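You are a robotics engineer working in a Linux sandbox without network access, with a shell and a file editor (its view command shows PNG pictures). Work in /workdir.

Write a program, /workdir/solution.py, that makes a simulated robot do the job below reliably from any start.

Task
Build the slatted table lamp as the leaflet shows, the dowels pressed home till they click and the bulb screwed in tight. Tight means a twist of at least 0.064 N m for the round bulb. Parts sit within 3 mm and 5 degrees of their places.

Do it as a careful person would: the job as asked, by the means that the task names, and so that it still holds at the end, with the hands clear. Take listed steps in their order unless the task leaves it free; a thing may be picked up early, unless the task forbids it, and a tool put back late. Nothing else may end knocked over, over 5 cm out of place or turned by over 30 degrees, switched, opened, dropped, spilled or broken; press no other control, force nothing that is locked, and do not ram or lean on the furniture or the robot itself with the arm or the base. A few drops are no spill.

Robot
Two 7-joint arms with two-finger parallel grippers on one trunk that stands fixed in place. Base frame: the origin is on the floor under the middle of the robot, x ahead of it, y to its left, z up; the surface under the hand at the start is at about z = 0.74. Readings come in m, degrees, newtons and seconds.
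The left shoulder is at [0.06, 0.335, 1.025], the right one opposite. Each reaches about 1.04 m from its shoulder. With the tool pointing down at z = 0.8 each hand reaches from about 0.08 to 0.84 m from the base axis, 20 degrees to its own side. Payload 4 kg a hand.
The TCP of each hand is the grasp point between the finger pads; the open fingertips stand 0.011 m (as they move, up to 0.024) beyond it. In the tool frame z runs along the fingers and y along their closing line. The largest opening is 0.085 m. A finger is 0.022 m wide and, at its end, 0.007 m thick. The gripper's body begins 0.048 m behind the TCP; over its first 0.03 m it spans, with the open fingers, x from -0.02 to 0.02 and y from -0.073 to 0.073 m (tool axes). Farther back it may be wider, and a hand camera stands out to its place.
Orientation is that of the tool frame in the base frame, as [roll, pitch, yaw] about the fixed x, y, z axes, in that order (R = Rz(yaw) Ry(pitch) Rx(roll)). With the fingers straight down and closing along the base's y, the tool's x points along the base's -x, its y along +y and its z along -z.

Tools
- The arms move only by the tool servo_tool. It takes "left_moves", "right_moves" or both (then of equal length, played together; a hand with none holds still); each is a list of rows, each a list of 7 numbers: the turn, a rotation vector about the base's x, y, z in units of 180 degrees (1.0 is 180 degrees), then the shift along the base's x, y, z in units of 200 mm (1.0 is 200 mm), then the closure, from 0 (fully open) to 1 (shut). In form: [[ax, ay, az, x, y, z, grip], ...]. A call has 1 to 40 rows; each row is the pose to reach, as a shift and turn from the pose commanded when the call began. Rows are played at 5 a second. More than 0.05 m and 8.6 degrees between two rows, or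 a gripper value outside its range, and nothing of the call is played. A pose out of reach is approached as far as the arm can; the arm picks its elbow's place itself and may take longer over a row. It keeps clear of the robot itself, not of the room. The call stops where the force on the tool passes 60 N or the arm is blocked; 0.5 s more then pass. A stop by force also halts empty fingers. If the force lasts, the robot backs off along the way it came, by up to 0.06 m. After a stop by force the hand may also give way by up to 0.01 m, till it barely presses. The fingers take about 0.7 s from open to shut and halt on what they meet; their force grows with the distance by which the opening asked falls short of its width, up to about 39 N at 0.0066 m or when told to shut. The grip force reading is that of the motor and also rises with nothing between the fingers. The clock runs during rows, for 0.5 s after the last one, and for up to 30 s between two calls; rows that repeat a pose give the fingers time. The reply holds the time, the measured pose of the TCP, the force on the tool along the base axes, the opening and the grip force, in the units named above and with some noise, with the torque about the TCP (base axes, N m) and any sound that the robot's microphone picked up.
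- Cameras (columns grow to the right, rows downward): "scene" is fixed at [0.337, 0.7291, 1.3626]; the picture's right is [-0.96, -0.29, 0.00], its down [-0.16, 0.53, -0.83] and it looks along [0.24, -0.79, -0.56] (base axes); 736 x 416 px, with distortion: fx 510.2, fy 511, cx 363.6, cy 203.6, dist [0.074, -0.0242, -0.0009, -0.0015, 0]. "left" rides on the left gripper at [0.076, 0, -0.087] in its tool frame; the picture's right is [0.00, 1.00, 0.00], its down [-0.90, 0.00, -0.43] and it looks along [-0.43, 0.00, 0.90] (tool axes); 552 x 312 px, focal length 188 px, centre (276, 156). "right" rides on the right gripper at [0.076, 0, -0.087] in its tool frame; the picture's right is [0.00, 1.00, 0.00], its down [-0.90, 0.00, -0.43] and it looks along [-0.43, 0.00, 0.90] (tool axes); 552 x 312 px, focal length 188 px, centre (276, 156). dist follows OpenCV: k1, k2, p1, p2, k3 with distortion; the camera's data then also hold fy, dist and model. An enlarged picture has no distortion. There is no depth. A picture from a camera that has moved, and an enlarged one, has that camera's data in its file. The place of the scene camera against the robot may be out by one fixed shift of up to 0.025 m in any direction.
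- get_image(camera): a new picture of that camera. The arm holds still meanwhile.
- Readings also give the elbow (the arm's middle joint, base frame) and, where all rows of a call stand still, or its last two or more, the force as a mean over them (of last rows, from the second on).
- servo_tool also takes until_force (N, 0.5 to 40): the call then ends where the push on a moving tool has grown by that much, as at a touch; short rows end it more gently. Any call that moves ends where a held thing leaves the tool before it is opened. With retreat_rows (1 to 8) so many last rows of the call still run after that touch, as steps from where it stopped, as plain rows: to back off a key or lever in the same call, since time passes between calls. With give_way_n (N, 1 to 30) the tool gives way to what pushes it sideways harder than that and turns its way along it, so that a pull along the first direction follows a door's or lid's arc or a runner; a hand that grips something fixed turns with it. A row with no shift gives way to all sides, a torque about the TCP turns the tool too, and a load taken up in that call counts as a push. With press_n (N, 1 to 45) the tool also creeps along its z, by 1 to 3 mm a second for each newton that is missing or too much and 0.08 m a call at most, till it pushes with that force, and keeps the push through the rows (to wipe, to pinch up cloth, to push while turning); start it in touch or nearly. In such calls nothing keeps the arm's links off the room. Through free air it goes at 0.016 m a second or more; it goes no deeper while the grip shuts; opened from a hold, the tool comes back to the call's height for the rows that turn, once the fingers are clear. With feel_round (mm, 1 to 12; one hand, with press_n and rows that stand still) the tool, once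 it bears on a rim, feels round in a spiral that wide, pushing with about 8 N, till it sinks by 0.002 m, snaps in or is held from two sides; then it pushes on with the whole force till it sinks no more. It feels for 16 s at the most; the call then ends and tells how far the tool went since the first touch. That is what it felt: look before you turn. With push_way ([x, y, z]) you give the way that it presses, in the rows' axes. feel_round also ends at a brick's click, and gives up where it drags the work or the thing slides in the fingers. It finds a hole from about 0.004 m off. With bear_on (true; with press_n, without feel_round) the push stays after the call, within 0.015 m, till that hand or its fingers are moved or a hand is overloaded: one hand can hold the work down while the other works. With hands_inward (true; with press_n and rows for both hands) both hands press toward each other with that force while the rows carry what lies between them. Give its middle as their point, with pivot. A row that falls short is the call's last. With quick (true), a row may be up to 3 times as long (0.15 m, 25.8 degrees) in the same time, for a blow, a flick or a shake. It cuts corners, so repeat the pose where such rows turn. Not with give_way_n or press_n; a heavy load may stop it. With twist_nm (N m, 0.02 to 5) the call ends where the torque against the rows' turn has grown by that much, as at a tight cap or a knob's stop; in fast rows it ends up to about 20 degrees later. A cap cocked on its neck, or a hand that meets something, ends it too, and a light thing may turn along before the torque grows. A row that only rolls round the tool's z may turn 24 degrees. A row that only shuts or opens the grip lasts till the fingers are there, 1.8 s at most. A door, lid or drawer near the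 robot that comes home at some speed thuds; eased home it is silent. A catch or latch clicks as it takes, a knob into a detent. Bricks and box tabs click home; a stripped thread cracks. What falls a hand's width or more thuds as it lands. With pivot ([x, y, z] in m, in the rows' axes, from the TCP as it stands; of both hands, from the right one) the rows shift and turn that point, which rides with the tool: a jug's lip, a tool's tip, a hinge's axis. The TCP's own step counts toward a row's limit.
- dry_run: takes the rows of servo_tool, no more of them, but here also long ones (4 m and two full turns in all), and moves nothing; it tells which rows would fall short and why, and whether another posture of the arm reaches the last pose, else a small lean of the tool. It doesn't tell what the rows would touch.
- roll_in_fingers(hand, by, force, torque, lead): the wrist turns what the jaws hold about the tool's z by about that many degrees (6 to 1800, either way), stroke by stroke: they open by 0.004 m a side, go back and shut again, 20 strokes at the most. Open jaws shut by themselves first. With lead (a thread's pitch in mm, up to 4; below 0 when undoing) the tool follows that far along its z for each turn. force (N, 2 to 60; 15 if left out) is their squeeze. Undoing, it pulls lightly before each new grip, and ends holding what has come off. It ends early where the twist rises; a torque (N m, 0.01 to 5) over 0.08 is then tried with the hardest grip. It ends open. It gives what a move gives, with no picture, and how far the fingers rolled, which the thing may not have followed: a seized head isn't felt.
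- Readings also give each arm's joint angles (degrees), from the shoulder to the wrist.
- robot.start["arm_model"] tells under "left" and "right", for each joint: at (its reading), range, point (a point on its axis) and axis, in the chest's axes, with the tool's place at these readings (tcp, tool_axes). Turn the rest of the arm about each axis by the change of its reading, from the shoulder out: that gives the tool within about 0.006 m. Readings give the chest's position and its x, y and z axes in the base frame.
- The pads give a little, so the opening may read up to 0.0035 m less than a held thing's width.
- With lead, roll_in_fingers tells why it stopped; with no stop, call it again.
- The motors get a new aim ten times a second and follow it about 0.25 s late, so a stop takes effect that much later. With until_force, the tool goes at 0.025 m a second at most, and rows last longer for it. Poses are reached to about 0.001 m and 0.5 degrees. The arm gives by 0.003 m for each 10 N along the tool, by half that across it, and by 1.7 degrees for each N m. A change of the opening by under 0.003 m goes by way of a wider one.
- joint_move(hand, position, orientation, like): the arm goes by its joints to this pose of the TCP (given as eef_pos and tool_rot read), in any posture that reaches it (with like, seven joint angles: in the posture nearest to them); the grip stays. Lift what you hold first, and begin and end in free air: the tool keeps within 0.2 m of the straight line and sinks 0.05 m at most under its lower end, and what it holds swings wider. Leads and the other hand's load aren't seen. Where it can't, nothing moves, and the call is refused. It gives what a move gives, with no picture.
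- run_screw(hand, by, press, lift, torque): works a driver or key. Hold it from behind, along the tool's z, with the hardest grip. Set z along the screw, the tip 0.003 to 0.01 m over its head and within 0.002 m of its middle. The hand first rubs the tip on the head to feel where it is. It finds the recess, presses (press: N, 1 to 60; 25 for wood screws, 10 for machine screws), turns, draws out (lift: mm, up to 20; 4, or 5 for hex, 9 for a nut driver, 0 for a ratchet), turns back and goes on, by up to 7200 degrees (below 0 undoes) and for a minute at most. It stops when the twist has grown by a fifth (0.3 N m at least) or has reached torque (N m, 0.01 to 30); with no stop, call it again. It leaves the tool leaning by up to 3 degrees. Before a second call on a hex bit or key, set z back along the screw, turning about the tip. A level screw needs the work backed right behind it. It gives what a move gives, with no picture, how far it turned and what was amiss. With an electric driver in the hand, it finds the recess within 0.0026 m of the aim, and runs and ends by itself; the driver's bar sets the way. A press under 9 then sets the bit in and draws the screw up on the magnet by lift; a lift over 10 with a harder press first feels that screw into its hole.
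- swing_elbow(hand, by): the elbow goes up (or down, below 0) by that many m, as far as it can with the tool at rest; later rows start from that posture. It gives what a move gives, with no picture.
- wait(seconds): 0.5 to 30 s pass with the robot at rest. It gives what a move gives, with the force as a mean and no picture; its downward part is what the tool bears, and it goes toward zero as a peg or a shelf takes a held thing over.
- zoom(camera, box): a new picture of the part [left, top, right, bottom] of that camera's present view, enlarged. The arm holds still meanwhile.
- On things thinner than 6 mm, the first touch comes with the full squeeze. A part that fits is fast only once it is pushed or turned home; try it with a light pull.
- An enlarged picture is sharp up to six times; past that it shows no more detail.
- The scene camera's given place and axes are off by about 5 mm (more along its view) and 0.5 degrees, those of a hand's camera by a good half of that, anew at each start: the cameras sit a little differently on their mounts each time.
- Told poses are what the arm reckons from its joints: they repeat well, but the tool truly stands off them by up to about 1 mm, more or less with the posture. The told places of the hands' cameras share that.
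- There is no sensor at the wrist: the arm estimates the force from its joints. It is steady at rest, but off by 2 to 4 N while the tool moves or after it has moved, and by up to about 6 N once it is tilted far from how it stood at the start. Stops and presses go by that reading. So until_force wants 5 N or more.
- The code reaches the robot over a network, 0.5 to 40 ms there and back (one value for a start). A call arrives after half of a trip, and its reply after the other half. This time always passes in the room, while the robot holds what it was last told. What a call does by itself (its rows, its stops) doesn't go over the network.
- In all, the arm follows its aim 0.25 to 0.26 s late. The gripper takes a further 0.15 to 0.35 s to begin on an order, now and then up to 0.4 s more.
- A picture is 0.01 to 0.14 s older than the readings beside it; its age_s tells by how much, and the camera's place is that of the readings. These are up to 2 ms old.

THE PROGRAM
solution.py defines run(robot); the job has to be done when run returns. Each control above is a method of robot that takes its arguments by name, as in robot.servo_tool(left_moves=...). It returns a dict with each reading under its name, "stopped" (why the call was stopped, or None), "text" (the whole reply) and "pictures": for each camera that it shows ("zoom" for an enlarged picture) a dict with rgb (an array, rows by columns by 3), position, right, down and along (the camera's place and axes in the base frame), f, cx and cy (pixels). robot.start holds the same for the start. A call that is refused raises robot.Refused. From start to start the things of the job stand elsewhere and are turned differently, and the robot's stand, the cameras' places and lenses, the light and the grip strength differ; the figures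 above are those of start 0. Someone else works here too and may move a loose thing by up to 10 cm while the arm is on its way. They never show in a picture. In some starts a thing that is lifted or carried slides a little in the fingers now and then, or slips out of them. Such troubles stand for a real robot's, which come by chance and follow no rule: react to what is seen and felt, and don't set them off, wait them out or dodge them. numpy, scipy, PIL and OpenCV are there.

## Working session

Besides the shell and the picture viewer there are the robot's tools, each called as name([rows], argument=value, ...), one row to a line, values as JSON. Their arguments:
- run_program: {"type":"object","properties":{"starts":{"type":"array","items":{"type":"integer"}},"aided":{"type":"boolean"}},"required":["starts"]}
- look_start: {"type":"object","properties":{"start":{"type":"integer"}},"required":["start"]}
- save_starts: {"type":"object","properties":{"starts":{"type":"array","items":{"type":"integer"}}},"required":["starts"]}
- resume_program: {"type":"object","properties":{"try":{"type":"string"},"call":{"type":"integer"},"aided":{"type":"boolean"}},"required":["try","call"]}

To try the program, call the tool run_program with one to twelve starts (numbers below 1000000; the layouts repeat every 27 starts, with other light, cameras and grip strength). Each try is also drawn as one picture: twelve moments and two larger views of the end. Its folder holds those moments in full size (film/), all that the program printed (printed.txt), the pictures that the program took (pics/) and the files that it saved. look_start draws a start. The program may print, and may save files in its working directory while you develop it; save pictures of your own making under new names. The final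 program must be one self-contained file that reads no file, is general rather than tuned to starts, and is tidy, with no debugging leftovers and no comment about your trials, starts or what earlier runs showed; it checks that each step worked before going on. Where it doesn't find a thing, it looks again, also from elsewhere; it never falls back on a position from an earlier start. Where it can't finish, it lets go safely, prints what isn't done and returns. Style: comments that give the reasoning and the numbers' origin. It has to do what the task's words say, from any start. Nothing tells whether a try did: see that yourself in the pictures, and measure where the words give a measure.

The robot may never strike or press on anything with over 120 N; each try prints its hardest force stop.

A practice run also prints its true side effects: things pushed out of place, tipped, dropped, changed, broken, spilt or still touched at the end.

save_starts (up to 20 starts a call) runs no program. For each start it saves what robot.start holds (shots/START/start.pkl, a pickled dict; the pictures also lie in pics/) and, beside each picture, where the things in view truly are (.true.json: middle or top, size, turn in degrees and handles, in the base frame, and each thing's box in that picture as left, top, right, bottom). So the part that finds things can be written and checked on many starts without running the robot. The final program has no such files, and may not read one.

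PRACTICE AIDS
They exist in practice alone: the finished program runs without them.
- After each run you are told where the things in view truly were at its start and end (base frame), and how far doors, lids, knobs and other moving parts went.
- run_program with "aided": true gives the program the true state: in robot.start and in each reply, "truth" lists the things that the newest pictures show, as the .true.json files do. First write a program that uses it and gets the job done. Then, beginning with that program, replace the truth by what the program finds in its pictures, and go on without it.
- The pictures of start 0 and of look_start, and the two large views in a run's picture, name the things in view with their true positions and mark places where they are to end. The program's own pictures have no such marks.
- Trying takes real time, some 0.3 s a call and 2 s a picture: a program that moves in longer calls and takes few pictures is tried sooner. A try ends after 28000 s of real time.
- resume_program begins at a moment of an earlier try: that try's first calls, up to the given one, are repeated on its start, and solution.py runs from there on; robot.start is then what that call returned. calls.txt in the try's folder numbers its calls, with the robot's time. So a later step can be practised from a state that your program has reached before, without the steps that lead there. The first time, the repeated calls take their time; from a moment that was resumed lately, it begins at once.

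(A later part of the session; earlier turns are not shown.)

```bash
cd /workdir && sed -n 298,350p src/80_job.py; cat src/10_head.py src/20_pose.py src/30_shapes.py
```

```text
        its side is stood on its end, to be gripped by its other two faces next.
        """
        spots, shape = self.free_spots(thing), thing.shape

        def everywhere(rest):
            return [flat(*spot, TABLE, yaw) @ rest for spot in spots for yaw in range(0, 360, 30)]

        def righting(part):
            on_side = shape in (LONG, SHORT) and abs(part.T[2, 1]) > 0.9
            return everywhere(lying(shape, 'y', 90) if on_side else np.eye(4))

        found = shape is not DOWEL and self.plan(thing, righting(thing), rolled=True)
        if not found and (perched(thing) or not upright(thing)):
            # Then it is laid where, and in such a way that, the next move can tip it up.
            laid = (Thing(shape, T) for rest, _, _ in POSTURES[thing.name][1:] for T in everywhere(rest))
            goals = [part.T for part in laid
                     if plan(self.arms, part, righting(part), self.others(thing), self.clutter, SPARES[0])]
            found = goals and self.plan(thing, goals, rolled=True)
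        if found:
            self.pick(found)
            self.put_down(found.goal)
        return bool(found)

    def shove(self, thing):
        """Push a part with the shut hand to where it has the most room; tells if it could."""
        others = self.others(thing)

        def room(body, way):
            """The gaps round a thing as it goes this way."""
            moved = [Thing(body.shape, pose(s * way) @ body.T) for s in np.linspace(0, 1, 6)]
            return [min(gap(t, others), t.distance(self.clutter), 0.03) for t in moved]

        length = heading(thing.T[:3, 2 if thing.shape in ROUND else 0])
        ways = [far * turned('z', length + turn)[:3, 0] for far in (0.04, 0.08, 0.12) for turn in range(0, 360, 30)]
        ways = sorted((way for way in ways if min(room(thing, way)) > -3 * MM), key=lambda way: -room(thing, way)[-1])
        for way, aside, twist, lean, arm in product(
                ways, (0, 9, -9), (90, -90, 0, 180), (0 * Y, -20 * Y, 20 * Y, -20 * X, 20 * X), self.arms):
            # The fingers, up to 13 mm from their middle, start 6 mm from the part's rear end.
            along, corners = unit(way), thing.corners
            rear = corners[corners @ along < (corners @ along).min() + 3 * MM].mean(0)
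            tip = rear - along * 19 * MM + np.cross(UP, along) * aside * MM
            hand = backed(tool_pose(tip, heading(way) + twist, lean), fingertip(0))
            hand = raised(hand, TABLE + 2.5 * MM - hand_at(hand, 0).corners[:, 2].min())
            push = pose(way + 6 * MM * along)
            if (arm.strain(np.array([hand, push @ hand]), 0.03, 58).max() < np.inf
                    and gap(hand_at(hand, 0), [thing]) > 2 * MM
                    and min(room(hand_at(hand, 0), push[:3, 3])) > 2 * MM):
                before = thing.T
                self.use(arm).travel(backed(hand, 0.06))
                arm.fingers(0)
                self.measure(thing)
                hand = thing.T @ inv(before) @ hand
                if not (arm.feel(hand) and arm.feel(push @ hand, force=2 * TOUCH)):
from collections import namedtuple
from contextlib import suppress
from functools import cached_property, lru_cache
from itertools import chain, combinations, islice, product

import cv2
import numpy as np
from numpy.linalg import inv, norm
from scipy.optimize import least_squares
from scipy.spatial import ConvexHull, cKDTree
from scipy.spatial.transform import Rotation

MM = 0.001
X, Y, UP = np.eye(3)
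TABLE = 0.74                                # height of the table top
WORK_AREA = ((0.26, 1.02), (-0.74, 0.62))   # the part of the table that the arms can serve


# ---------------------------------------------------------------- poses (4 x 4 matrices)

def pose(xyz=(0, 0, 0), turn=(0, 0, 0)):
    """A pose from a position and a rotation vector in degrees."""
    T = np.eye(4)
    T[:3, :3] = Rotation.from_rotvec(np.array(turn, float), degrees=True).as_matrix()
    T[:3, 3] = xyz
    return T


def flat(x, y, z, yaw=0.0):
    return pose((x, y, z), (0, 0, yaw))


def turned(axis, angle):
    return pose(turn=np.eye(3)['xyz'.index(axis)] * angle)


def raised(T, dz):
    return pose((0, 0, dz)) @ T


def apply(T, points):
    return np.asarray(points) @ T[:3, :3].T + T[:3, 3]


def rotvec(R):
    return Rotation.from_matrix(R[:3, :3]).as_rotvec(degrees=True)


def heading(v):
    return np.degrees(np.arctan2(v[..., 1], v[..., 0]))


def wrap(angle, period=360):
    return (angle + period / 2) % period - period / 2


def unit(v):
    return v / np.maximum(norm(v, axis=-1, keepdims=True), 1e-12)


def swing(a, b):
    """The rotation vector of the shortest turn from direction a to direction b."""
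    axis = np.cross(a, b)
    return unit(axis) * np.degrees(np.arctan2(norm(axis), np.dot(a, b)))


def tool_pose(xyz, yaw, lean=(0, 0, 0)):
    """Fingers down and the camera's side towards yaw, then leaned by a rotation vector."""
    return pose(xyz, lean) @ turned('z', yaw) @ turned('x', 180)


def tool_yaw(T):
    """The yaw that tool_pose was given; also for an array of poses."""
    return np.degrees(np.arctan2(T[..., 1, 0] + T[..., 0, 1], T[..., 0, 0] - T[..., 1, 1]))


def tool_lean(T):
    return swing(-UP, T[:3, 2])


def backed(T, distance):
    """A tool pose drawn back along the fingers."""
    return T @ pose((0, 0, -distance))


# ---------------------------------------------------------------- shapes

def block(x, y, z):
    """Corners of a box; each side is a (from, to) in mm, or a size about the origin."""
    return MM * np.array(list(product(*[s if np.ndim(s) else (-s / 2, s / 2) for s in (x, y, z)])))


def circle(radius, z, centre=(0, 0), count=24):
    a = np.arange(count) * 2 * np.pi / count
    return MM * np.c_[centre[0] + radius * np.cos(a), centre[1] + radius * np.sin(a), 0 * a + z]


def lathe(*profile):
    """Corners of a round body from its (radius, height) pairs in mm."""
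    return np.vstack([circle(radius, z) for radius, z in profile])


def chop(pairs, step=5 * MM):
    """Lines, given by their ends, cut into short pieces: an array of pieces x 2 x 3."""
    cuts = [np.linspace(a, b, max(1, round(norm(b - a) / step)) + 1) for a, b in pairs]
    return np.concatenate([np.stack([c[:-1], c[1:]], 1) for c in cuts])


def loop(corners):
    return chop(zip(corners, np.roll(corners, 1, 0)))


def box_edges(corners):
    return chop((a, b) for a, b in combinations(corners, 2) if np.sum(a != b) == 1)


def hole_rims(centres, radius, *heights):
    return [loop(circle(radius, z, centre, 12)) for centre in centres for z in heights]


class Shape:
    """Convex solids, which hide and obstruct, and the sharp edges that show on them.

    The outline of a round solid depends on the viewpoint, so it is worked out per picture.
    """

    def __init__(self, name, blocks=(), rounds=(), edges=()):
        self.name, self.blocks, self.rounds, self.solids = name, blocks, rounds, [*blocks, *rounds]
        self.edges = np.concatenate([np.zeros((0, 2, 3)), *edges])
        hulls = [ConvexHull(corners) for corners in self.solids]
        self.planes = [np.unique(hull.equations.round(6), axis=0) for hull in hulls]
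        skin = np.vstack([chop(hull.points[np.vstack([hull.simplices[:, :2], hull.simplices[:, 1:]])])
                          .reshape(-1, 3) for hull in hulls] + self.solids)
        self.skin = skin[np.unique((skin / (3 * MM)).round(), axis=0, return_index=True)[1]]
        self.corners = np.vstack(self.solids)
        self.middle = (self.corners.min(0) + self.corners.max(0)) / 2
        self.radius = norm(self.corners - self.middle, axis=1).max()

    def plus(self, other, T):
        """This shape with another one built in at the pose T. Round parts have too much play
        to tell where the whole is, so they hide and obstruct but bring no lines."""
        return Shape(self.name, [*self.blocks, *[apply(T, corners) for corners in other.solids]], self.rounds,
                     [self.edges] + ([] if other.rounds else [apply(T, other.edges)]))


class Thing:
    """A shape at a pose in the base frame."""

    def __init__(self, shape, T):
        self.shape, self.T = shape, T

    @property
    def name(self):
        return self.shape.name

    @property
    def skin(self):
        return apply(self.T, self.shape.skin)

    @property
    def middle(self):
        return apply(self.T, self.shape.middle)

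    @property
    def corners(self):
        return apply(self.T, self.shape.corners)

    def lines(self, eye):
        """Pieces of the sharp edges and of the outlines seen from eye, hidden ones included."""
        pieces = [apply(self.T, self.shape.edges)]
        for corners in self.shape.rounds:
            corners = apply(self.T, corners)
            view = apply(inv(pose(eye, swing(UP, unit(corners.mean(0) - eye)))), corners)
            rim = cv2.convexHull(np.float32(view[:, :2] / view[:, 2:]), returnPoints=False)
            pieces.append(loop(corners[rim[:, 0]]))
        return np.concatenate(pieces)

    def hides(self, points, eye, grow):
        """Which points this thing, grown all round, hides. The lens's own housing doesn't."""
        local = inv(self.T)
        far = apply(local, points)
        near = apply(local, eye + 0.03 * unit(points - eye))
        hidden = np.zeros(len(points), bool)
        passing = norm(np.cross(unit(near - far), self.shape.middle - far), axis=1)
        rays = np.flatnonzero(passing < self.shape.radius + grow)
        for planes in self.shape.planes if len(rays) else ():
            # A ray hits a convex solid if it has entered every face before it leaves one.
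            a, b = (end[rays] @ planes[:, :3].T + planes[:, 3] - grow for end in (far, near))
            crossing = a / np.where(a == b, 1e-12, a - b)
            enters = np.where(a >= b, crossing, 0).max(1, initial=0)
            leaves = np.where(a < b, crossing, 1).min(1, initial=1)
            hidden[rays] |= enters < leaves
        return hidden

    def distances(self, points):
        """How far the points are from this thing (below zero: inside); too little at corners."""
        local, distances = apply(inv(self.T), points), np.full(len(points), FAR)
        near = norm(local - self.shape.middle, axis=1) < self.shape.radius + FAR
        distances[near] = np.min([(local[near] @ planes[:, :3].T + planes[:, 3]).max(1)
                                  for planes in self.shape.planes], 0)
        return distances

    def distance(self, points):
        return self.distances(points).min(initial=FAR)


def upright(thing):
    return abs(thing.T[2, 2]) > 0.9


FAR = 0.07      # gaps wider than this are not told apart


def gap(thing, others):
    """The narrowest gap between a thing and the others; below zero where they overlap."""
    gaps, skin = [FAR], thing.skin
    for other in others:
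        if norm(other.middle - thing.middle) < other.shape.radius + thing.shape.radius + FAR:
            gaps += [other.distance(skin), thing.distance(other.skin)]
    return min(gaps)


def slat(name, length):
    body, holes = block(length, 24, (0, 22)), [(s * (length / 2 - 17), 0) for s in (-1, 1)]
    return Shape(name, [body], edges=[box_edges(body), *hole_rims(holes, 5.6, 0, 22)])


# The kit, measured in close-up pictures (mm). A part's origin is the middle of its underside.
HOLES = list(product((-65, 65), (-45, 45)))
BASE = Shape('base', [block(176, 136, (0, 26))], [lathe((24, 26), (24, 33)), lathe((17, 26), (17, 56))],
             [box_edges(block(176, 136, (0, 26))), *hole_rims(HOLES, 5.2, 26)])
DOWEL = Shape('dowel', rounds=[lathe((3.8, 0), (5, 1.5), (5, 128.5), (3.8, 130))])
BULB = Shape('bulb', rounds=[
    lathe(*[(20 * np.cos(a), 52 + 20 * np.sin(a)) for a in np.radians(range(-50, 90, 15))]),
    lathe((12.7, 0), (14.8, 42))])
TUBE = Shape('tube shade', rounds=[lathe((28, 0), (28, 104))],
             edges=[loop(circle(r, z)) for r in (24.8, 28) for z in (0, 104)])
LONG, SHORT = slat('long slat', 164), slat('short slat', 124)
FRAME = Shape('frame', [block(164, side, (0, 18)) for side in ((-62, -34), (34, 62))]
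              + [block(side, 124, (0, 18)) for side in ((-82, -54), (54, 82))],
              edges=[box_edges(block(164, 124, (0, 18))), box_edges(block(108, 68, (0, 18))),
                     *hole_rims(HOLES, 5.6, 0, 18)])

ROUND = (DOWEL, BULB, TUBE)
RACK = Shape('rack', [block(250, 52, (0, 26))], edges=[box_edges(block(250, 52, (0, 26)))])


def fingertip(opening):
    """How far the fingertips stand beyond the TCP: each finger swings on a 57 mm link."""
    return np.sqrt(0.0571 ** 2 - (opening / 2 - 0.0049) ** 2) - 0.032


@lru_cache(None)
def gripper(opening_mm):
    """The hand in its tool frame, from the data sheet and side views by the other hand (mm)."""
    pad, tip = opening_mm / 2, fingertip(opening_mm * MM) / MM
    pieces = [
        [block(22, (pad, pad + 7), (tip - 40, tip)), block(22, (pad, pad + 13), (tip - 40, tip - 10))],
        [block(39, (pad + 1, pad + 13), (tip - 48, tip - 40)), block(39, (6, 19), (-88, -78))],
        [block(27, (pad + 7, pad + 28), (tip - 54, tip - 45)), block(27, (30, 69), (-82, -70))]]
    fingers = [np.vstack(piece) * (1, side, 1) for piece in pieces for side in (-1, 1)]
    palm = np.vstack([block(30, 44, (-60, -50)), block(34, 92, (-105, -80))])
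    return Shape('hand', fingers + [
        palm, lathe((42, -100), (45, -300))[::2], block((-57, -30), 40, (-130, -85)),
        block((55, 100), 40, (-125, -85)), block((30, 85), 100, (-185, -135))])


def hand_at(T, opening):
    return Thing(gripper(round(opening / MM)), T)
```

```bash
cd /workdir && cat src/40_vision.py src/60_arm.py
```

```text
# ---------------------------------------------------------------- fitting shapes to pictures

EDGE = 0.12     # a step in colour of this share of the brightness is an edge rather than grain


class Picture:
    """A hand camera's picture. in_front is the hand and its load as they stood for it."""

    def __init__(self, data, arm, in_front):
        self.rgb, self.arm, self.in_front = np.float32(data['rgb']), arm, in_front
        self.f, self.centre = data['f'], np.array([data['cx'], data['cy']])
        self.size = np.array(self.rgb.shape[1::-1])
        self.told = pose(data['position'])
        self.told[:3, :3] = np.transpose([data[axis] for axis in ('right', 'down', 'along')])
        # Brightness and two colour differences; red against green tells wood from the table.
        mix = np.float32([[1 / 3, 1 / 3, 1 / 3], [2, -2, 0], [0, -1, 1]])
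        self.colour = cv2.GaussianBlur(self.rgb @ mix.T, (0, 0), 0.6)

    @property
    def T(self):
        return self.told @ self.arm.mount

    def project(self, points, T=None):
        local = apply(inv(self.T if T is None else T), points)
        return self.centre + self.f * local[..., :2] / np.maximum(local[..., 2:], 1e-3)

    def shows(self, points, others=()):
        """Which points lie within the picture and behind none of the others."""
        pixels = self.project(points)
        shown = ((pixels > 2) & (pixels < self.size - 3)).all(-1)
        for other in others:
            shown &= ~other.hides(points, self.T[:3, 3], 1.5 * MM)
        return shown

    @cached_property
    def foreground(self):
        """Per pixel: +1 on a thing, -1 on the table, 0 on the hand and off the work area.

        Every part is redder than the table, in shadow and in glare too. Pale parts lose their
        colour in strong light, but are then far brighter, or near the red channel's limit of 255.
        """
        u, v = np.meshgrid(*[np.arange(1.5, n, 4) for n in self.size])
        rays = np.stack([u - self.centre[0], v - self.centre[1], 0 * u + self.f], -1) @ self.T[:3, :3].T
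        eye = self.T[:3, 3]
        spots = (eye + rays * (eye[2] - TABLE) / np.maximum(-rays[..., 2:], 1)).reshape(-1, 3)
        hand = np.any([thing.hides(spots, eye, 2 * MM) for thing in self.in_front], 0)
        table = (~hand & inside(spots)).reshape(u.shape)
        rgb = cv2.GaussianBlur(self.rgb, (0, 0), 0.8)
        logs = np.log(rgb + 8)
        red, bright = logs[..., 0] - logs[..., 1], logs.mean(2)
        red, bright = (a - np.percentile(a[2::4, 2::4][table], 40) for a in (red, bright))
        sure = np.max([(red - 0.06) / 0.03, (bright - 0.55) / 0.1, (rgb[..., 0] - 230) / 8], 0).clip(-1, 1)
        return np.float32(sure * cv2.resize(np.float32(table), self.size))


def inside(points):
    low, high = np.transpose(WORK_AREA)
    return ((points[..., :2] > low) & (points[..., :2] < high)).all(-1)


class Trace:
    """The lines of a thing that a picture should show, and the edges that it does show there."""

    def __init__(self, thing, picture, others):
        self.picture, eye = picture, picture.T[:3, 3]
        lines = thing.lines(eye)
        length = norm(np.diff(picture.project(lines), axis=1)[:, 0], axis=1)
        lines = lines[picture.shows(lines.mean(1)) & (length > 1)]
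        # Shrunk, a thing doesn't hide its own edges; grown, another one hides doubtful ones.
        for other in {thing, *others, *picture.in_front}:
            lines = lines[~other.hides(lines.mean(1), eye, -0.5 * MM if other is thing else 1.5 * MM)]
        self.lines, self.points = lines, lines.mean(1)
        self.mm = MM * picture.f / norm(self.points - eye, axis=1)      # pixels per mm

    def scan(self, shift, reach):
        """Edge strength across each shifted line, in half pixels as far as reach pixels."""
        a, b = self.picture.project(apply(shift, self.lines)).transpose(1, 0, 2)
        self.pixels, self.normals = (a + b) / 2, unit(b - a)[:, ::-1] * (1, -1)
        steps = np.arange(-2 * np.ceil(reach) - 2, 2 * np.ceil(reach) + 3) / 2
        across = self.normals[:, None] * steps[:, None]
        colour = np.mean([cv2.remap(self.picture.colour, np.float32((a + w * (b - a))[:, None] + across),
                                    None, cv2.INTER_LINEAR, borderMode=cv2.BORDER_REPLICATE)
                          for w in (1 / 6, 1 / 2, 5 / 6)], 0)
        brightness = colour[..., :1].mean(1) + 15
        return steps[2:-2], norm(colour[:, 4:] - colour[:, :-4], axis=2) / brightness

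    def offsets(self, shift, camera=None):
        """How far the shifted lines stand across those of the last scan, in pixels."""
        pixels = self.picture.project(apply(shift, self.points), camera)
        return np.sum((pixels - self.pixels) * self.normals, 1)

    def match(self, shift, gate):
        """Pair each shifted line with the best edge within about gate mm, if there is one."""
        width = np.maximum(gate * self.mm, 1.2)[:, None]
        steps, strength = self.scan(shift, width.max() + 1)
        before, here, after = strength[:, :-2], strength[:, 1:-1], strength[:, 2:]
        where = steps[1:-1] + (after - before) / np.maximum(4 * (2 * here - before - after), 1e-6)
        peak = (here >= before) & (here > after) & (here > EDGE) & (np.abs(where) < width)
        merit = np.where(peak, here / (here + EDGE) * (1 - 0.5 * (where / width) ** 2), 0)
        self.found = peak.any(1)
        self.edges = where[np.arange(len(where)), merit.argmax(1)]

    def misfit(self, shift, camera=None):
        """Distances from the paired edges, in units of their scatter (0.4 pixels + 0.2 mm)."""
        return ((self.offsets(shift, camera) - self.edges) / (0.4 + 0.2 * self.mm))[self.found]


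def freedoms(frame, lever, **reach):
    """A function from numbers (mm) to a small motion along (xyz) and about (XYZ) frame's axes.

    The keywords name the freedoms and say how many mm each may be out. A turn is counted by
    the way that it moves a point lever metres from the frame's origin.
    """
    columns, back = ['xyzXYZ'.index(name) for name in reach], inv(frame)

    def motion(numbers):
        twist = np.zeros(6)
        twist[columns] = MM * np.asarray(numbers)
        return frame @ pose(twist[:3], np.degrees(twist[3:] / lever)) @ back

    motion.reach = np.array(list(reach.values()), float)
    return motion


def sliding(thing, reach=12):
    """What a thing on the table can do. Turning a round one about its axis changes nothing."""
    turn = {} if thing.shape in ROUND and upright(thing) else {'Z': reach}
    return freedoms(pose(thing.middle), thing.shape.radius, x=reach, y=reach, **turn)


# The pose found, the share of the thing's lines that then lie on an edge, and their number.
Fit = namedtuple('Fit', 'T share count')


def fit(thing, pictures, others, motion):
    """Find the motion that lays a thing's lines on the edges seen."""
    traces = [Trace(thing, picture, others) for picture in pictures]
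    traces = [trace for trace in traces if len(trace.lines) > 3]
    numbers, reach = 0 * motion.reach, motion.reach
    if not traces:
        return Fit(thing.T, 0.0, 0)
    # Parallel edges lie a few mm apart, so a whole grid of the wider freedoms is tried first.
    while reach.max() > 1.5:
        step = np.where(reach > 1.5, reach / 7, 0)
        grid = np.array(list(product(*[s * np.arange(-7, 8) if s else [0] for s in step])))
        votes = -norm((numbers + grid) / motion.reach, axis=1)
        for trace in traces:
            steps, strength = trace.scan(motion(numbers), 1.8 * reach.max() * trace.mm.max())
            slack = 1 + 2 * round(step.max() * trace.mm.mean())
            strength = cv2.dilate(np.float32(strength ** 2 / (strength ** 2 + EDGE ** 2)), np.ones((1, slack)))
            rates = np.array([trace.offsets(motion(numbers + one)) for one in np.eye(len(numbers))])
            cells = np.clip(2 * (grid @ rates - steps[0]) + 0.5, 0, len(steps) - 1).astype(int)
            votes += strength[np.arange(len(strength)), cells].sum(1)
        numbers, reach = numbers + grid[votes.argmax()], 1.5 * step

    # Then each line is drawn to its edge. Neighbouring pieces err alike, so all of them count
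    # as 12 measurements; what the picture leaves open stays as it is.
    def misfit(more):
        misses = np.concatenate([trace.misfit(motion(start + more)) for trace in traces])
        misses *= np.sqrt(12 / max(len(misses), 12) / np.hypot(1, misses))      # outliers count less
        return np.r_[more / 3, (start + more) / motion.reach, misses]

    for gate in (1.5, 0.8):
        start = numbers
        for trace in traces:
            trace.match(motion(start), gate)
        numbers = start + least_squares(misfit, 0 * start, max_nfev=8).x
    for trace in traces:
        trace.match(motion(numbers), 1.5)
    found = np.concatenate([trace.found for trace in traces])
    return Fit(motion(numbers) @ thing.T, found.mean(), len(found))


def first_best(fits, margin):
    """The best of some fits, where a later one must beat the earlier ones by a margin."""
    best = fits[0]
    for other in fits[1:]:
        if other.share > best.share + margin:
            best = other
    return best


def calibrate(arm, pictures, thing):
    """Find how the camera sits on its mount, from views of one thing from several sides.

    The told place is out by some 3 mm and 0.3 degrees: hence the lever of 3 mm / 0.3 degrees.
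    Till then a thing seems to float, so each view's first fit is free in height too.
    """
    slide, mount = sliding(thing), freedoms(np.eye(4), 0.57, **dict.fromkeys('xyzXYZ', 3))
    floating = freedoms(pose(thing.middle), thing.shape.radius, x=15, y=15, z=12, Z=10)
    arm.mount, numbers = np.eye(4), np.zeros(9)
    traces = [Trace(thing, picture, []) for picture in pictures]
    shifts = [fit(thing, [picture], [], floating).T @ inv(thing.T) for picture in pictures]
    for gate in (2.0, 1.5, 1.0, 1.0):
        for trace, shift in zip(traces, shifts):
            trace.match(shift, gate)
        numbers = least_squares(lambda n: np.concatenate(
            [n[:6]] + [t.misfit(slide(n[6:]), t.picture.told @ mount(n[:6])) for t in traces]),
            numbers, loss='soft_l1', f_scale=2).x
        arm.mount, shifts = mount(numbers[:6]), [slide(numbers[6:])] * len(traces)
    thing.T = shifts[0] @ thing.T
    return np.concatenate([trace.found for trace in traces]).mean()


# ---------------------------------------------------------------- one arm

WRIST = 0.3095      # from the wrist's centre to the TCP, by the arm model
REACH = 0.72        # from shoulder to wrist; the arm is straight at 0.735
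SAFE = TABLE + 0.16     # 20 mm over the dowels' tips, the highest point of the work
TOUCH = 6           # N; the force estimate wanders by up to 4 N on the move
WIDE = 0.085        # the largest opening


class Trouble(Exception):
    """Something went otherwise than planned; a new look and a new try may mend it."""


class Arm:
    """An arm with its gripper and camera. load is the thing held, grasp its pose in the hand."""

    def __init__(self, robot, readings, name):
        self.robot, self.readings, self.name = robot, readings, name
        self.side = 1 if name == 'left' else -1
        self.shoulder = np.array([0.06, self.side * 0.335, 1.025])
        self.closure, self.heard = 0.0, ''
        self.load = self.grasp = self.width = None
        self.mount = np.eye(4)
        self.first = Picture(readings['pictures'][name], self, [])
        self.lens = inv(self.T) @ self.first.told

    @property
    def T(self):
        T = pose(self.readings[self.name + '_eef_pos'])
        T[:3, :3] = Rotation.from_euler('xyz', self.readings[self.name + '_tool_rot'], True).as_matrix()
        return T

    @property
    def opening(self):
        return np.clip(self.readings[self.name + '_grip_width'], 0, WIDE)

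    def call(self, tool, **arguments):
        """Use one of the robot's tools, and keep track of the load and of what was heard."""
        reply = getattr(self.robot, tool)(**arguments)
        self.readings.update(reply)
        self.heard += ''.join(line for line in reply['text'].splitlines() if line.startswith('heard'))
        if self.load:
            self.load.T = self.T @ self.grasp
            if self.slipped:
                raise Trouble(f'the {self.load.name} slipped out of the fingers')
        return reply

    @property
    def slipped(self):
        return self.opening < self.width - 5 * MM

    # Reach

    def wrist(self, T):
        return T[..., :3, 3] - WRIST * T[..., :3, 2] - self.shoulder

    def easy_yaw(self, T):
        """The tool's yaw at which the last joint is at zero; the elbow's swing adds 20 degrees."""
        return heading(self.wrist(T)) - 20 * self.side

    def strain(self, T, rise, most_lean):
        """How awkward an array of tool poses is; infinite where the arm can't rise from one."""
        wrist = self.wrist(T)
        reach = np.maximum(norm(wrist, axis=-1), norm(wrist + rise * UP, axis=-1))
        twist = np.abs(wrap(tool_yaw(T) - self.easy_yaw(T)))
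        lean = np.degrees(np.arccos(np.clip(-T[..., 2, 2], -1, 1)))
        across = 0.335 - self.side * T[..., 1, 3]
        near = norm(wrist[..., :2], axis=-1)
        # The last joint ends at 175 degrees; the trunk and the parked arm need room too. With
        # the wrist nearer than 0.26 m, the upper arm would have to swing through the vertical.
        possible = ((reach < REACH) & (near > 0.26) & (twist < 140) & (lean < most_lean)
                    & (wrist[..., 0] > 0.15) & (across < 0.56))
        cramp = np.maximum(reach - 0.66, 0) + np.maximum(0.34 - near, 0)
        cost = (lean / 20) ** 2 + (twist / 170) ** 2 + (cramp / 0.08) ** 2
        return np.where(possible, cost + np.abs(across), np.inf)

    def lifted(self, T, height):
        """T, raised till hand and load clear a height, and leaned as far as the reach demands."""
        body = hand_at(np.eye(4), self.opening).corners
        if self.load:
            body = np.vstack([body, apply(self.grasp, self.load.shape.corners)])
        for _ in range(120):
            T = raised(T, max(0, height - apply(T, body)[:, 2].min()))
            if norm(self.wrist(T)) < REACH:
                break
            T = pose(T[:3, 3], 0.5 * unit(np.cross(T[:3, 2], self.wrist(T)))) @ pose(-T[:3, 3]) @ T
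        return T

    # Motion

    def play(self, poses, **options):
        """Send poses as rows, the last one thrice so that the arm settles. Tells why it stopped."""
        poses, start = [*poses, poses[-1], poses[-1]], self.T
        while poses:
            some, poses = poses[:40], poses[40:]
            rows = [[*rotvec(T @ inv(start)) / 180, *(T - start)[:3, 3] / 0.2, self.closure] for T in some]
            stopped = self.call('servo_tool', **{self.name + '_moves': np.array(rows).tolist()}, **options)['stopped']
            if stopped and 'left the tool' in stopped and self.load:
                self.call('wait', seconds=1)
            if stopped:
                return stopped
            start = some[-1]
        return None

    def off(self, goal):
        """How far the hand is off a pose: its shift, and its turn over the 0.1 m of a load."""
        return norm((self.T - goal)[:3, 3]) + 0.1 * np.radians(norm(rotvec(self.T @ inv(goal))))

    def glide(self, goal, turn=None, height=None):
        """Go in free air, gently at both ends; turn is the change of yaw if not the shortest."""
        if self.off(goal) < 4 * MM and abs(turn or 0) < 180:
            return
        start = self.T
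        way, lean = (goal - start)[:3, 3], tool_lean(goal) - tool_lean(start)
        turn = wrap(tool_yaw(goal) - tool_yaw(start)) if turn is None else turn
        # The middle rows are 1.5 times the mean, and must keep under 0.05 m and 8.6 degrees.
        effort = max(norm(way) / 0.042, (abs(turn) + norm(lean)) / 7.5)
        steps = np.linspace(0, 1, int(1.5 * effort) + 3)[1:]
        poses = [tool_pose(start[:3, 3] + s * way, tool_yaw(start) + s * turn, tool_lean(start) + s * lean)
                 for s in steps * steps * (3 - 2 * steps)]
        if self.play(poses if height is None else [self.lifted(T, height) for T in poses]):
            raise Trouble(f'the {self.name} arm was stopped on its way')
        if self.off(goal) > 0.02:
            raise Trouble(f'the {self.name} arm fell short of a pose')

    def settle(self, goal):
        """Glide to a pose, take out the millimetre that the arm leaves, and check that it is there."""
        self.glide(goal)
        for _ in range(2):
            if 1.3 * MM < self.off(goal) < 9 * MM:
                self.play([goal])
        if self.off(goal) > 4 * MM:
            raise Trouble(f'the {self.name} arm fell short of a pose')

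    def feel(self, goal, force=TOUCH, step=5 * MM):
        """Go slowly in a straight line; tells whether the hand got there without a touch."""
        start = self.T
        way, turn = (goal - start)[:3, 3], rotvec(goal @ inv(start))
        steps = np.linspace(0, 1, int(max(norm(way) / step, norm(turn) / 3)) + 2)[1:]
        if self.play([pose(start[:3, 3] + s * way, s * turn) @ pose(-start[:3, 3]) @ start
                      for s in steps], until_force=force):
            return False
        # Held up by less than that force, the arm still aims at the goal: take the push off.
        short = (self.T - goal)[:3, 3]
        if norm(short) > 3 * MM:
            self.play([pose(short * min(1, 0.04 / norm(short))) @ self.T])
        return norm(short) <= 3 * MM

    def travel(self, goal, height=SAFE):
        """Rise to clear a height, and cross over to above goal, turning the way that the wrist can."""
        start, end = self.lifted(self.T, height), self.lifted(goal, height)
        self.glide(start)
        # A load swings wide as it turns, so it crosses well in front of the leaflet.
        front = 0.66 if self.load and norm((end - start)[:2, 3]) > 0.1 else np.inf
        near_start, near_end = (pose(X * min(0, front - T[0, 3])) @ T for T in (start, end))
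        self.glide(near_start)
        about = self.easy_yaw(self.T) - self.side * self.readings[self.name + '_joint angles'][6]
        now = about + wrap(tool_yaw(self.T) - about)
        then = self.easy_yaw(end) + wrap(tool_yaw(end) - self.easy_yaw(end))
        self.glide(near_end, then - now, height)
        self.glide(end)

    @property
    def wound_up(self):
        """The shoulder reaches each place in two ways, with its second joint bent to either side;
        only with that joint above zero does the first one's range serve the whole table."""
        first, second = self.readings[self.name + '_joint angles'][:2]
        return second < 0 or abs(first) > 110

    def park(self):
        """Go out of the other arm's way, and unwind the shoulder there if need be."""
        self.travel(tool_pose((0.4, self.side * 0.52, 1.03), 0))
        if self.wound_up:
            self.call('joint_move', hand=self.name, position=self.T[:3, 3].tolist(), orientation=[180, 0, 0],
                      like=[-50 * self.side, 15, 25 * self.side, 100, 0, 65, -25 * self.side])

    def fingers(self, opening):
        """Set the opening; 0 is the full grip."""
        self.closure = 1 - min(opening, WIDE) / WIDE
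        if self.play([self.T]):         # a slip may be reported only now, which ends the call
            self.play([self.T])

    def let_go(self):
        """Open by 3.5 mm a side: enough to come free, and little enough for the room at hand."""
        self.load = None
        self.fingers(self.width + 7 * MM)

    # Camera

    def photo(self, points=None):
        """A wide picture, or one enlarged (six times at most) to show the points and 12 mm more."""
        if points is None:
            data = self.call('get_image', camera=self.name)['pictures'][self.name]
        else:
            size = self.first.size
            points = np.vstack([points + 12 * MM * side for side in (X, -X, Y, -Y)])
            pixels = self.first.project(points, self.T @ self.lens @ self.mount).clip(0, size)
            low, high = pixels.min(0), pixels.max(0)
            half = size * max(*(high - low) / size, 1 / 6) / 2
            middle = np.clip((low + high) / 2, half, size - half)
            data = self.call('zoom', camera=self.name, box=np.r_[middle - half, middle + half].tolist())
            data = data['pictures']['zoom']
        held = [Thing(self.load.shape, self.load.T)] if self.load else []
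        return Picture(data, self, [hand_at(self.T, self.opening), *held])

    def look_at(self, spot, height, yaw):
        """Hold the camera at a height over the table, with a spot in the clear part of its view.

        Far spots are seen from the front, which spares the reach and shows the dowels apart.
        """
        T = tool_pose((*spot[:2], TABLE + height), yaw, -Y * np.interp(spot[0], (0.55, 0.78), (0, 20)))
        for _ in range(3):
            # Between the picture's top and the fingertips, the middle lies 7 degrees inward.
            sight = T[:3, :3] @ (-0.12, 0, 1)
            T[:3, 3] = (*spot[:2], TABLE) + sight * height / sight[2] - T[:3, :3] @ self.lens[:3, 3]
            T = self.lifted(T, SAFE)
        self.travel(T)
```

```bash
cd /workdir && cat src/70_plan.py; cat dev/off.py; cat /tmp/z.py /tmp/w.py dev/att.py
```

```text
# ---------------------------------------------------------------- choosing a grasp

PAD = 12 * MM       # how far behind the fingertips the gripped point lies


def slat_grips(offsets):
    return [((side * x, 0, 11), axis, width, cost) for x, cost in offsets for side in {1, -1 if x else 1}
            for axis, width in ((Y, 24), (UP, 22))]


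# Per part: the point gripped (mm), the axis gripped along (None: any across a round part), the
# width (mm) and a cost. A long slat is best held off its middle, or the knuckles meet the shade.
GRIPS = {
    'base': [((0, 0, 48), None, 34, 0)],
    'dowel': [((0, 0, z), None, 10, cost) for z, cost in ((19, 0), (111, 0), (42, 2), (88, 2), (65, 3))],
    'bulb': [((0, 0, 48), None, 40, 0)],
    'tube shade': [((0, 0, z), None, 56, 0) for z in (16, 88)],
    'long slat': slat_grips([(42, 0), (54, 0.4), (30, 0.6), (0, 0.8), (68, 1.5)]),
    'short slat': slat_grips([(0, 0), (15, 0.3), (30, 0.6), (48, 1.5)]),
    'frame': [((68 * side, y, 9), X, 28, abs(y) / 40) for side in (-1, 1) for y in (0, -18, 18)]
             + [((x, 48 * side, 9), Y, 28, 1) for side in (-1, 1) for x in (0, -36, 36)],
}

# hand: the tool's pose in the part's frame; held: the part's pose in the hand once gripped.
Grasp = namedtuple('Grasp', 'hand held width cost')
Plan = namedtuple('Plan', 'arm thing grasp spare goal')


def grasps(thing, rolled):
    """All ways to take a thing as it rests now.

    Where rolled is allowed, flat pads may be askew to flat faces to gain reach. The part may
    or may not then turn square with them, which will do for moving it but not for fitting it.
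    """
    top = thing.corners[:, 2].max()
    # A slat on its end is taken by the very fingertips, or they would meet the table before it lies.
    depth = 0 if thing.shape in (LONG, SHORT) and abs(thing.T[2, 0]) > 0.9 else PAD
    for point, axis, width, cost in GRIPS[thing.name]:
        point, width = apply(thing.T, MM * np.array(point)), MM * width
        closing = np.cross(thing.T[:3, 2], UP) if axis is None else thing.T[:3, :3] @ axis
        # What a perched part rests on may lie right under the fingers. They keep 3.5 mm above
        # that, but must all but touch it to get under the middle of a lying dowel.
        floor = max(TABLE, point[2] - width / 2) if perched(thing) else TABLE
        floor += (0.5 if thing.shape is DOWEL else 3.5) * MM
        if (point[2] < top - 0.03 and (upright(thing) or not depth)) or abs(closing[2]) > 0.72:
            continue
        if norm(closing) < 0.05:
            sides = [tool_pose(point, yaw) for yaw in range(0, 360, 15)]
        else:
            sides = [pose(point, swing(closing * (1, 1, 0), closing)) @ tool_pose((0, 0, 0), heading(closing) + turn)
                     for turn in (-90, 90)]
        fingers = np.vstack([gripper(round(width / MM) + more).corners for more in (0, 14)])
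        for side, pitch, roll in product(sides, (0, -10, 10, -20, 20, -35, 35, -45, 45, -55, 55),
                                         (0, -8, 8, -16, 16) if rolled and axis is not None else (0,)):
            square = side @ turned('y', pitch)
            T = backed(square @ turned('x', roll), fingertip(width) - depth)
            rise = max(0, floor - apply(T, fingers)[:, 2].min())
            if rise < PAD:
                held = pose(apply(inv(raised(T, rise)), point) * (1, 0, 1)) @ inv(square) @ thing.T
                # The camera sees no farther out than 14 degrees, and should see the part's end.
                corners = apply(held, thing.shape.corners) - (0.076, 0, -0.087)
                blind = thing.name != 'base' and (corners[:, 0] > 0.2 * corners[:, 2]).any()
                yield Grasp(inv(thing.T) @ raised(T, rise), held, width, cost + abs(roll) / 4 + blind)


def flips(shape):
    """Bulb and base have a right way up; the other parts are the same turned over."""
    over = pose(2 * shape.middle) @ turned('x', 180)
    return [np.eye(4)] if shape.name in ('base', 'bulb') else [np.eye(4), over]


def least_drop(T, width, obstacles, most):
    """How far above T the hand must stay to open clear of the obstacles; None if over most."""
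    def free(drop):
        hand = hand_at(raised(T, drop), width + 7 * MM)
        return hand.corners[:, 2].min() > TABLE and gap(hand, obstacles) > 1 * MM

    if free(0):
        return 0.0
    if most == 0 or not free(most):
        return None
    low, high = 0.0, most
    while high - low > 1.5 * MM:
        middle = (low + high) / 2
        low, high = (low, middle) if free(middle) else (middle, high)
    return high


def plan(arms, thing, goals, others, clutter, spare, rise=0.03, drop=0.0, lean=58, rolled=False):
    """The easiest way to carry a thing to one of the goal poses, or None.

    The fingers come down spare wider than the thing. At the goal the hand must be able to
    rise by rise, may let go drop too high, and leans by less than lean.
    """
    options = list(grasps(thing, rolled))
    if not options:
        return None
    goals = np.array([goal @ flip for goal in goals for flip in flips(thing.shape)])
    picks = thing.T @ np.array([grasp.hand for grasp in options])
    places = goals @ inv(np.array([grasp.held for grasp in options]))[:, None]
    costs = np.array([(arm.strain(picks, 0.03, 58) + [grasp.cost for grasp in options])[:, None]
                      + arm.strain(places, rise, lean) for arm in arms])

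    @lru_cache(None)
    def can_pick(i):
        hand = hand_at(picks[i], options[i].width + spare)
        return min(gap(hand, [thing, *others]), hand.distance(clutter)) > spare / 2 - 4 * MM

    tries = 0
    for a, i, j in zip(*np.unravel_index(costs.argsort(axis=None), costs.shape)):
        if costs[a, i, j] == np.inf or tries > 150:
            break
        if can_pick(i):
            tries += 1
            if least_drop(places[i, j], options[i].width, others, drop) is not None:
                return Plan(arms[a], thing, options[i], spare, goals[j])
    return None


# offline helpers
import glob, pickle, time, sys
exec(''.join(open(f).read() for f in sorted(glob.glob('/workdir/src/*.py'))))
from PIL import Image
np.set_printoptions(precision=4,suppress=True,linewidth=200)
class FA:
    def __init__(s): s.mount=np.eye(4)
NAMES={'lamp base':BASE,'tube shade':TUBE,'round bulb':BULB,'long slat':LONG,'short slat':SHORT,'lamp frame':FRAME,'beech dowel':DOWEL}
def survey(s):
    S=pickle.load(open(f'/workdir/runs/007_start{s}/survey.pkl','rb')); A={'left':FA(),'right':FA()}
    P=[Picture(e['pic'],A[e['hand']],[hand_at(e['T'],min(e['w'],0.085))]) for e in S]
    tr={}
    for e in S:
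        for t in e['truth'] or []:
            if t['name'] in NAMES: tr[(t['name'],tuple(t['centre']))]=Thing(NAMES[t['name']],flat(*t['centre'][:2],t['foot_top_z'][0],t['yaw']))
    return P,list(tr.values()),A
def draw(p,things,scale=2,others=(),hand=False):
    im=cv2.resize(np.uint8(p.rgb),None,fx=scale,fy=scale,interpolation=cv2.INTER_CUBIC)
    for t in things:
        tr=Trace(t,p,[o for o in [*things,*others,*p.in_front] if o is not t])
        if len(tr.lines)==0: continue
        tr.match(np.eye(4),0.8)
        for q,f in zip(tr.pixels,tr.found): cv2.circle(im,np.int32(((q+0.5)*scale-0.5)*16),14,(0,0,255) if f else (255,0,0),-1,cv2.LINE_AA,4)
    if hand:
        h=p.in_front[0]
        for c in h.shape.solids[:7]:
            w=apply(h.T,c); H=ConvexHull(w); seg=chop(w[np.vstack([H.simplices[:,:2],H.simplices[:,1:],H.simplices[:,::2]])],0.002).reshape(-1,3)
            seg=seg[apply(inv(p.T),seg)[:,2]>0.01]
            if len(seg): cv2.polylines(im,[cv2.convexHull(np.int32((p.project(seg)+0.5)*scale))],True,(255,255,0),1)
    return im
def save(ims,cols,out='/tmp/m.png'):
    while len(ims)%cols: ims.append(0*ims[0])
    Image.fromarray(np.vstack([np.hstack(ims[i:i+cols]) for i in range(0,len(ims),cols)])).save(out)
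def calib_truth(P,T,A):
    mount=freedoms(np.eye(4),0.57,**dict.fromkeys('xyzXYZ',3))
    for n,a in A.items():
        PP=[p for p in P if p.arm is a]; num=np.zeros(6)
        G=[t for t in T if t.shape in(BASE,LONG,SHORT,FRAME)]
        trs=[]
        for p in PP:
            for t in G:
                tr=Trace(t,p,[o for o in T+p.in_front if o is not t])
                if len(tr.lines)>40: trs.append((tr,fit(t,[p],T,sliding(t,8))[0]))
        for g in (1.5,1.0):
            for tr,M in trs: tr.match(M if g>1.2 else np.eye(4),g)
            num=least_squares(lambda n:np.concatenate([n]+[t.misfit(np.eye(4),t.picture.told@mount(n)) for t,_ in trs]),num,loss='soft_l1',f_scale=2).x
            a.mount=mount(num)
        a.num=num
def csurvey(s):
    P,T,A=survey(s); f=f'/tmp/cal{s}.pkl'
    try: M=pickle.load(open(f,'rb'))
    except Exception: calib_truth(P,T,A); M={n:a.mount for n,a in A.items()}; pickle.dump(M,open(f,'wb')); print(s,[a.num.round(1) for a in A.values()])
    for n in A: A[n].mount=M[n]
    return P,T,A
import json, os
LENS=np.eye(4); LENS[:3,3]=(0.076,0,-0.087); LENS[:3,:3]=np.transpose([(0,1,0),(-0.9026,0,-0.4305),(-0.4305,0,0.9026)])
def rawpics(run,mounts=None,w=0.085):
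    A={'left':FA(),'right':FA()}; P=[]
    for k,m in zip(A,mounts or []): A[k].mount=m
    for f in sorted(glob.glob(f'/workdir/runs/{run}/pics/*.json'),key=lambda f:int(os.path.basename(f).split('_')[0])):
        nm=os.path.basename(f)[:-5].split('_')[1]
        if nm not in A or os.path.basename(f).startswith('000'): continue
        d=json.load(open(f)); d['rgb']=np.array(Image.open(f[:-4]+'png').convert('RGB')); d.setdefault('f',188); d.setdefault('cx',276); d.setdefault('cy',156)
        p=Picture(d,A[nm],[]); p.in_front=[hand_at(p.told@inv(LENS),w)]; p.file=f; P.append(p)
    return P
SH={s.name:s for s in (BASE,RACK,FRAME,TUBE,BULB,DOWEL,LONG,SHORT)}
def lampshape(done):
    s=BASE
    for st in STEPS[:done]: s=s.plus(st.shape,st.place)
    return s
def loadpic(f):
    d=pickle.load(open(f,'rb')); a=FA(); a.mount=d['mount']; t=d['told']
    data=dict(rgb=cv2.imdecode(d['png'],1),f=d['f'],cx=d['centre'][0],cy=d['centre'][1],position=t[:3,3],right=t[:3,0],down=t[:3,1],along=t[:3,2])
    p=Picture(data,a,[hand_at(d['T'],d['opening'])]+([Thing(SH[d['load'][0]],d['load'][1])] if d['load'] else []))
    p.d=d; p.things=[Thing(lampshape(d['done']) if n=='base' else SH[n],T) for n,T in d['things']]
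    return p
exec(open('/workdir/dev/off.py').read())
ims=[]
for a in sys.argv[1:]:
    run,n=a.split(':'); p=loadpic(f'/workdir/runs/{run}/p{int(n):04d}.pkl')
    held=p.in_front[1:]; p.in_front=p.in_front[:1]
    lamp=[t for t in p.things if t.name=='base']
    k=800/p.size[0]
    im=draw(p,p.things+held,k)
    for l in lamp:
        for x,y in HOLES:
            for q in p.project(apply(l.T,circle(3.8,140,(x,y),12))): cv2.circle(im,np.int32(((q+0.5)*k-0.5)*16),14,(0,160,0),-1,cv2.LINE_AA,4)
    ims.append(im)
save(ims,2)
exec(open('/workdir/dev/off.py').read())
last=None
for f in sorted(glob.glob(f'/workdir/runs/{sys.argv[1]}/p0*.pkl')):
    n=int(f[-8:-4])
    if not int(sys.argv[2])<=n<=int(sys.argv[3]): continue
    d=pickle.load(open(f,'rb')); T=d['truth']; b=[t for t in T if t['name']=='lamp base']
    if not b: continue
    L=flat(*b[0]['centre'][:2],0,b[0]['yaw']); o=[]
    for t in T:
        if t['name']=='beech dowel' and abs(t['centre'][2]-0.815)<0.002:
            q=apply(inv(L),t['centre'])*1000; o.append(f"({q[0]:.1f},{q[1]:.1f})t{t['tilt']}")
    s=f"{b[0]['centre']} {b[0]['yaw']} "+' '.join(sorted(o))
    if s!=last: print(n,d['done'],s)
    last=s
import glob,re,sys,collections
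S=collections.defaultdict(list)
for f in sorted(sum([glob.glob(f'/workdir/runs/{r}_start*/log.txt') for r in sys.argv[1:]],[])):
    step=None; n=0; first=True; prev=''
    for l in open(f):
        m=re.search(r'===== STEP (\d+)',l)
        if m:
            if step is not None and n: S[step].append(n)
            step=int(m[1]); n=0
        if '> insert' in l: ins=True
        if re.search(r'> (release|recover|push_home)',l): ins=False
        if re.search(r'\. [lr]\d+u12 ',l) and ins and 'u12' not in prev: n+=1
        if re.search(r'\. [lr]\d+',l): prev=l
    if n: S[step].append(n)
for s in sorted(S): print(s,len(S[s]),sorted(collections.Counter(S[s]).items()))
```

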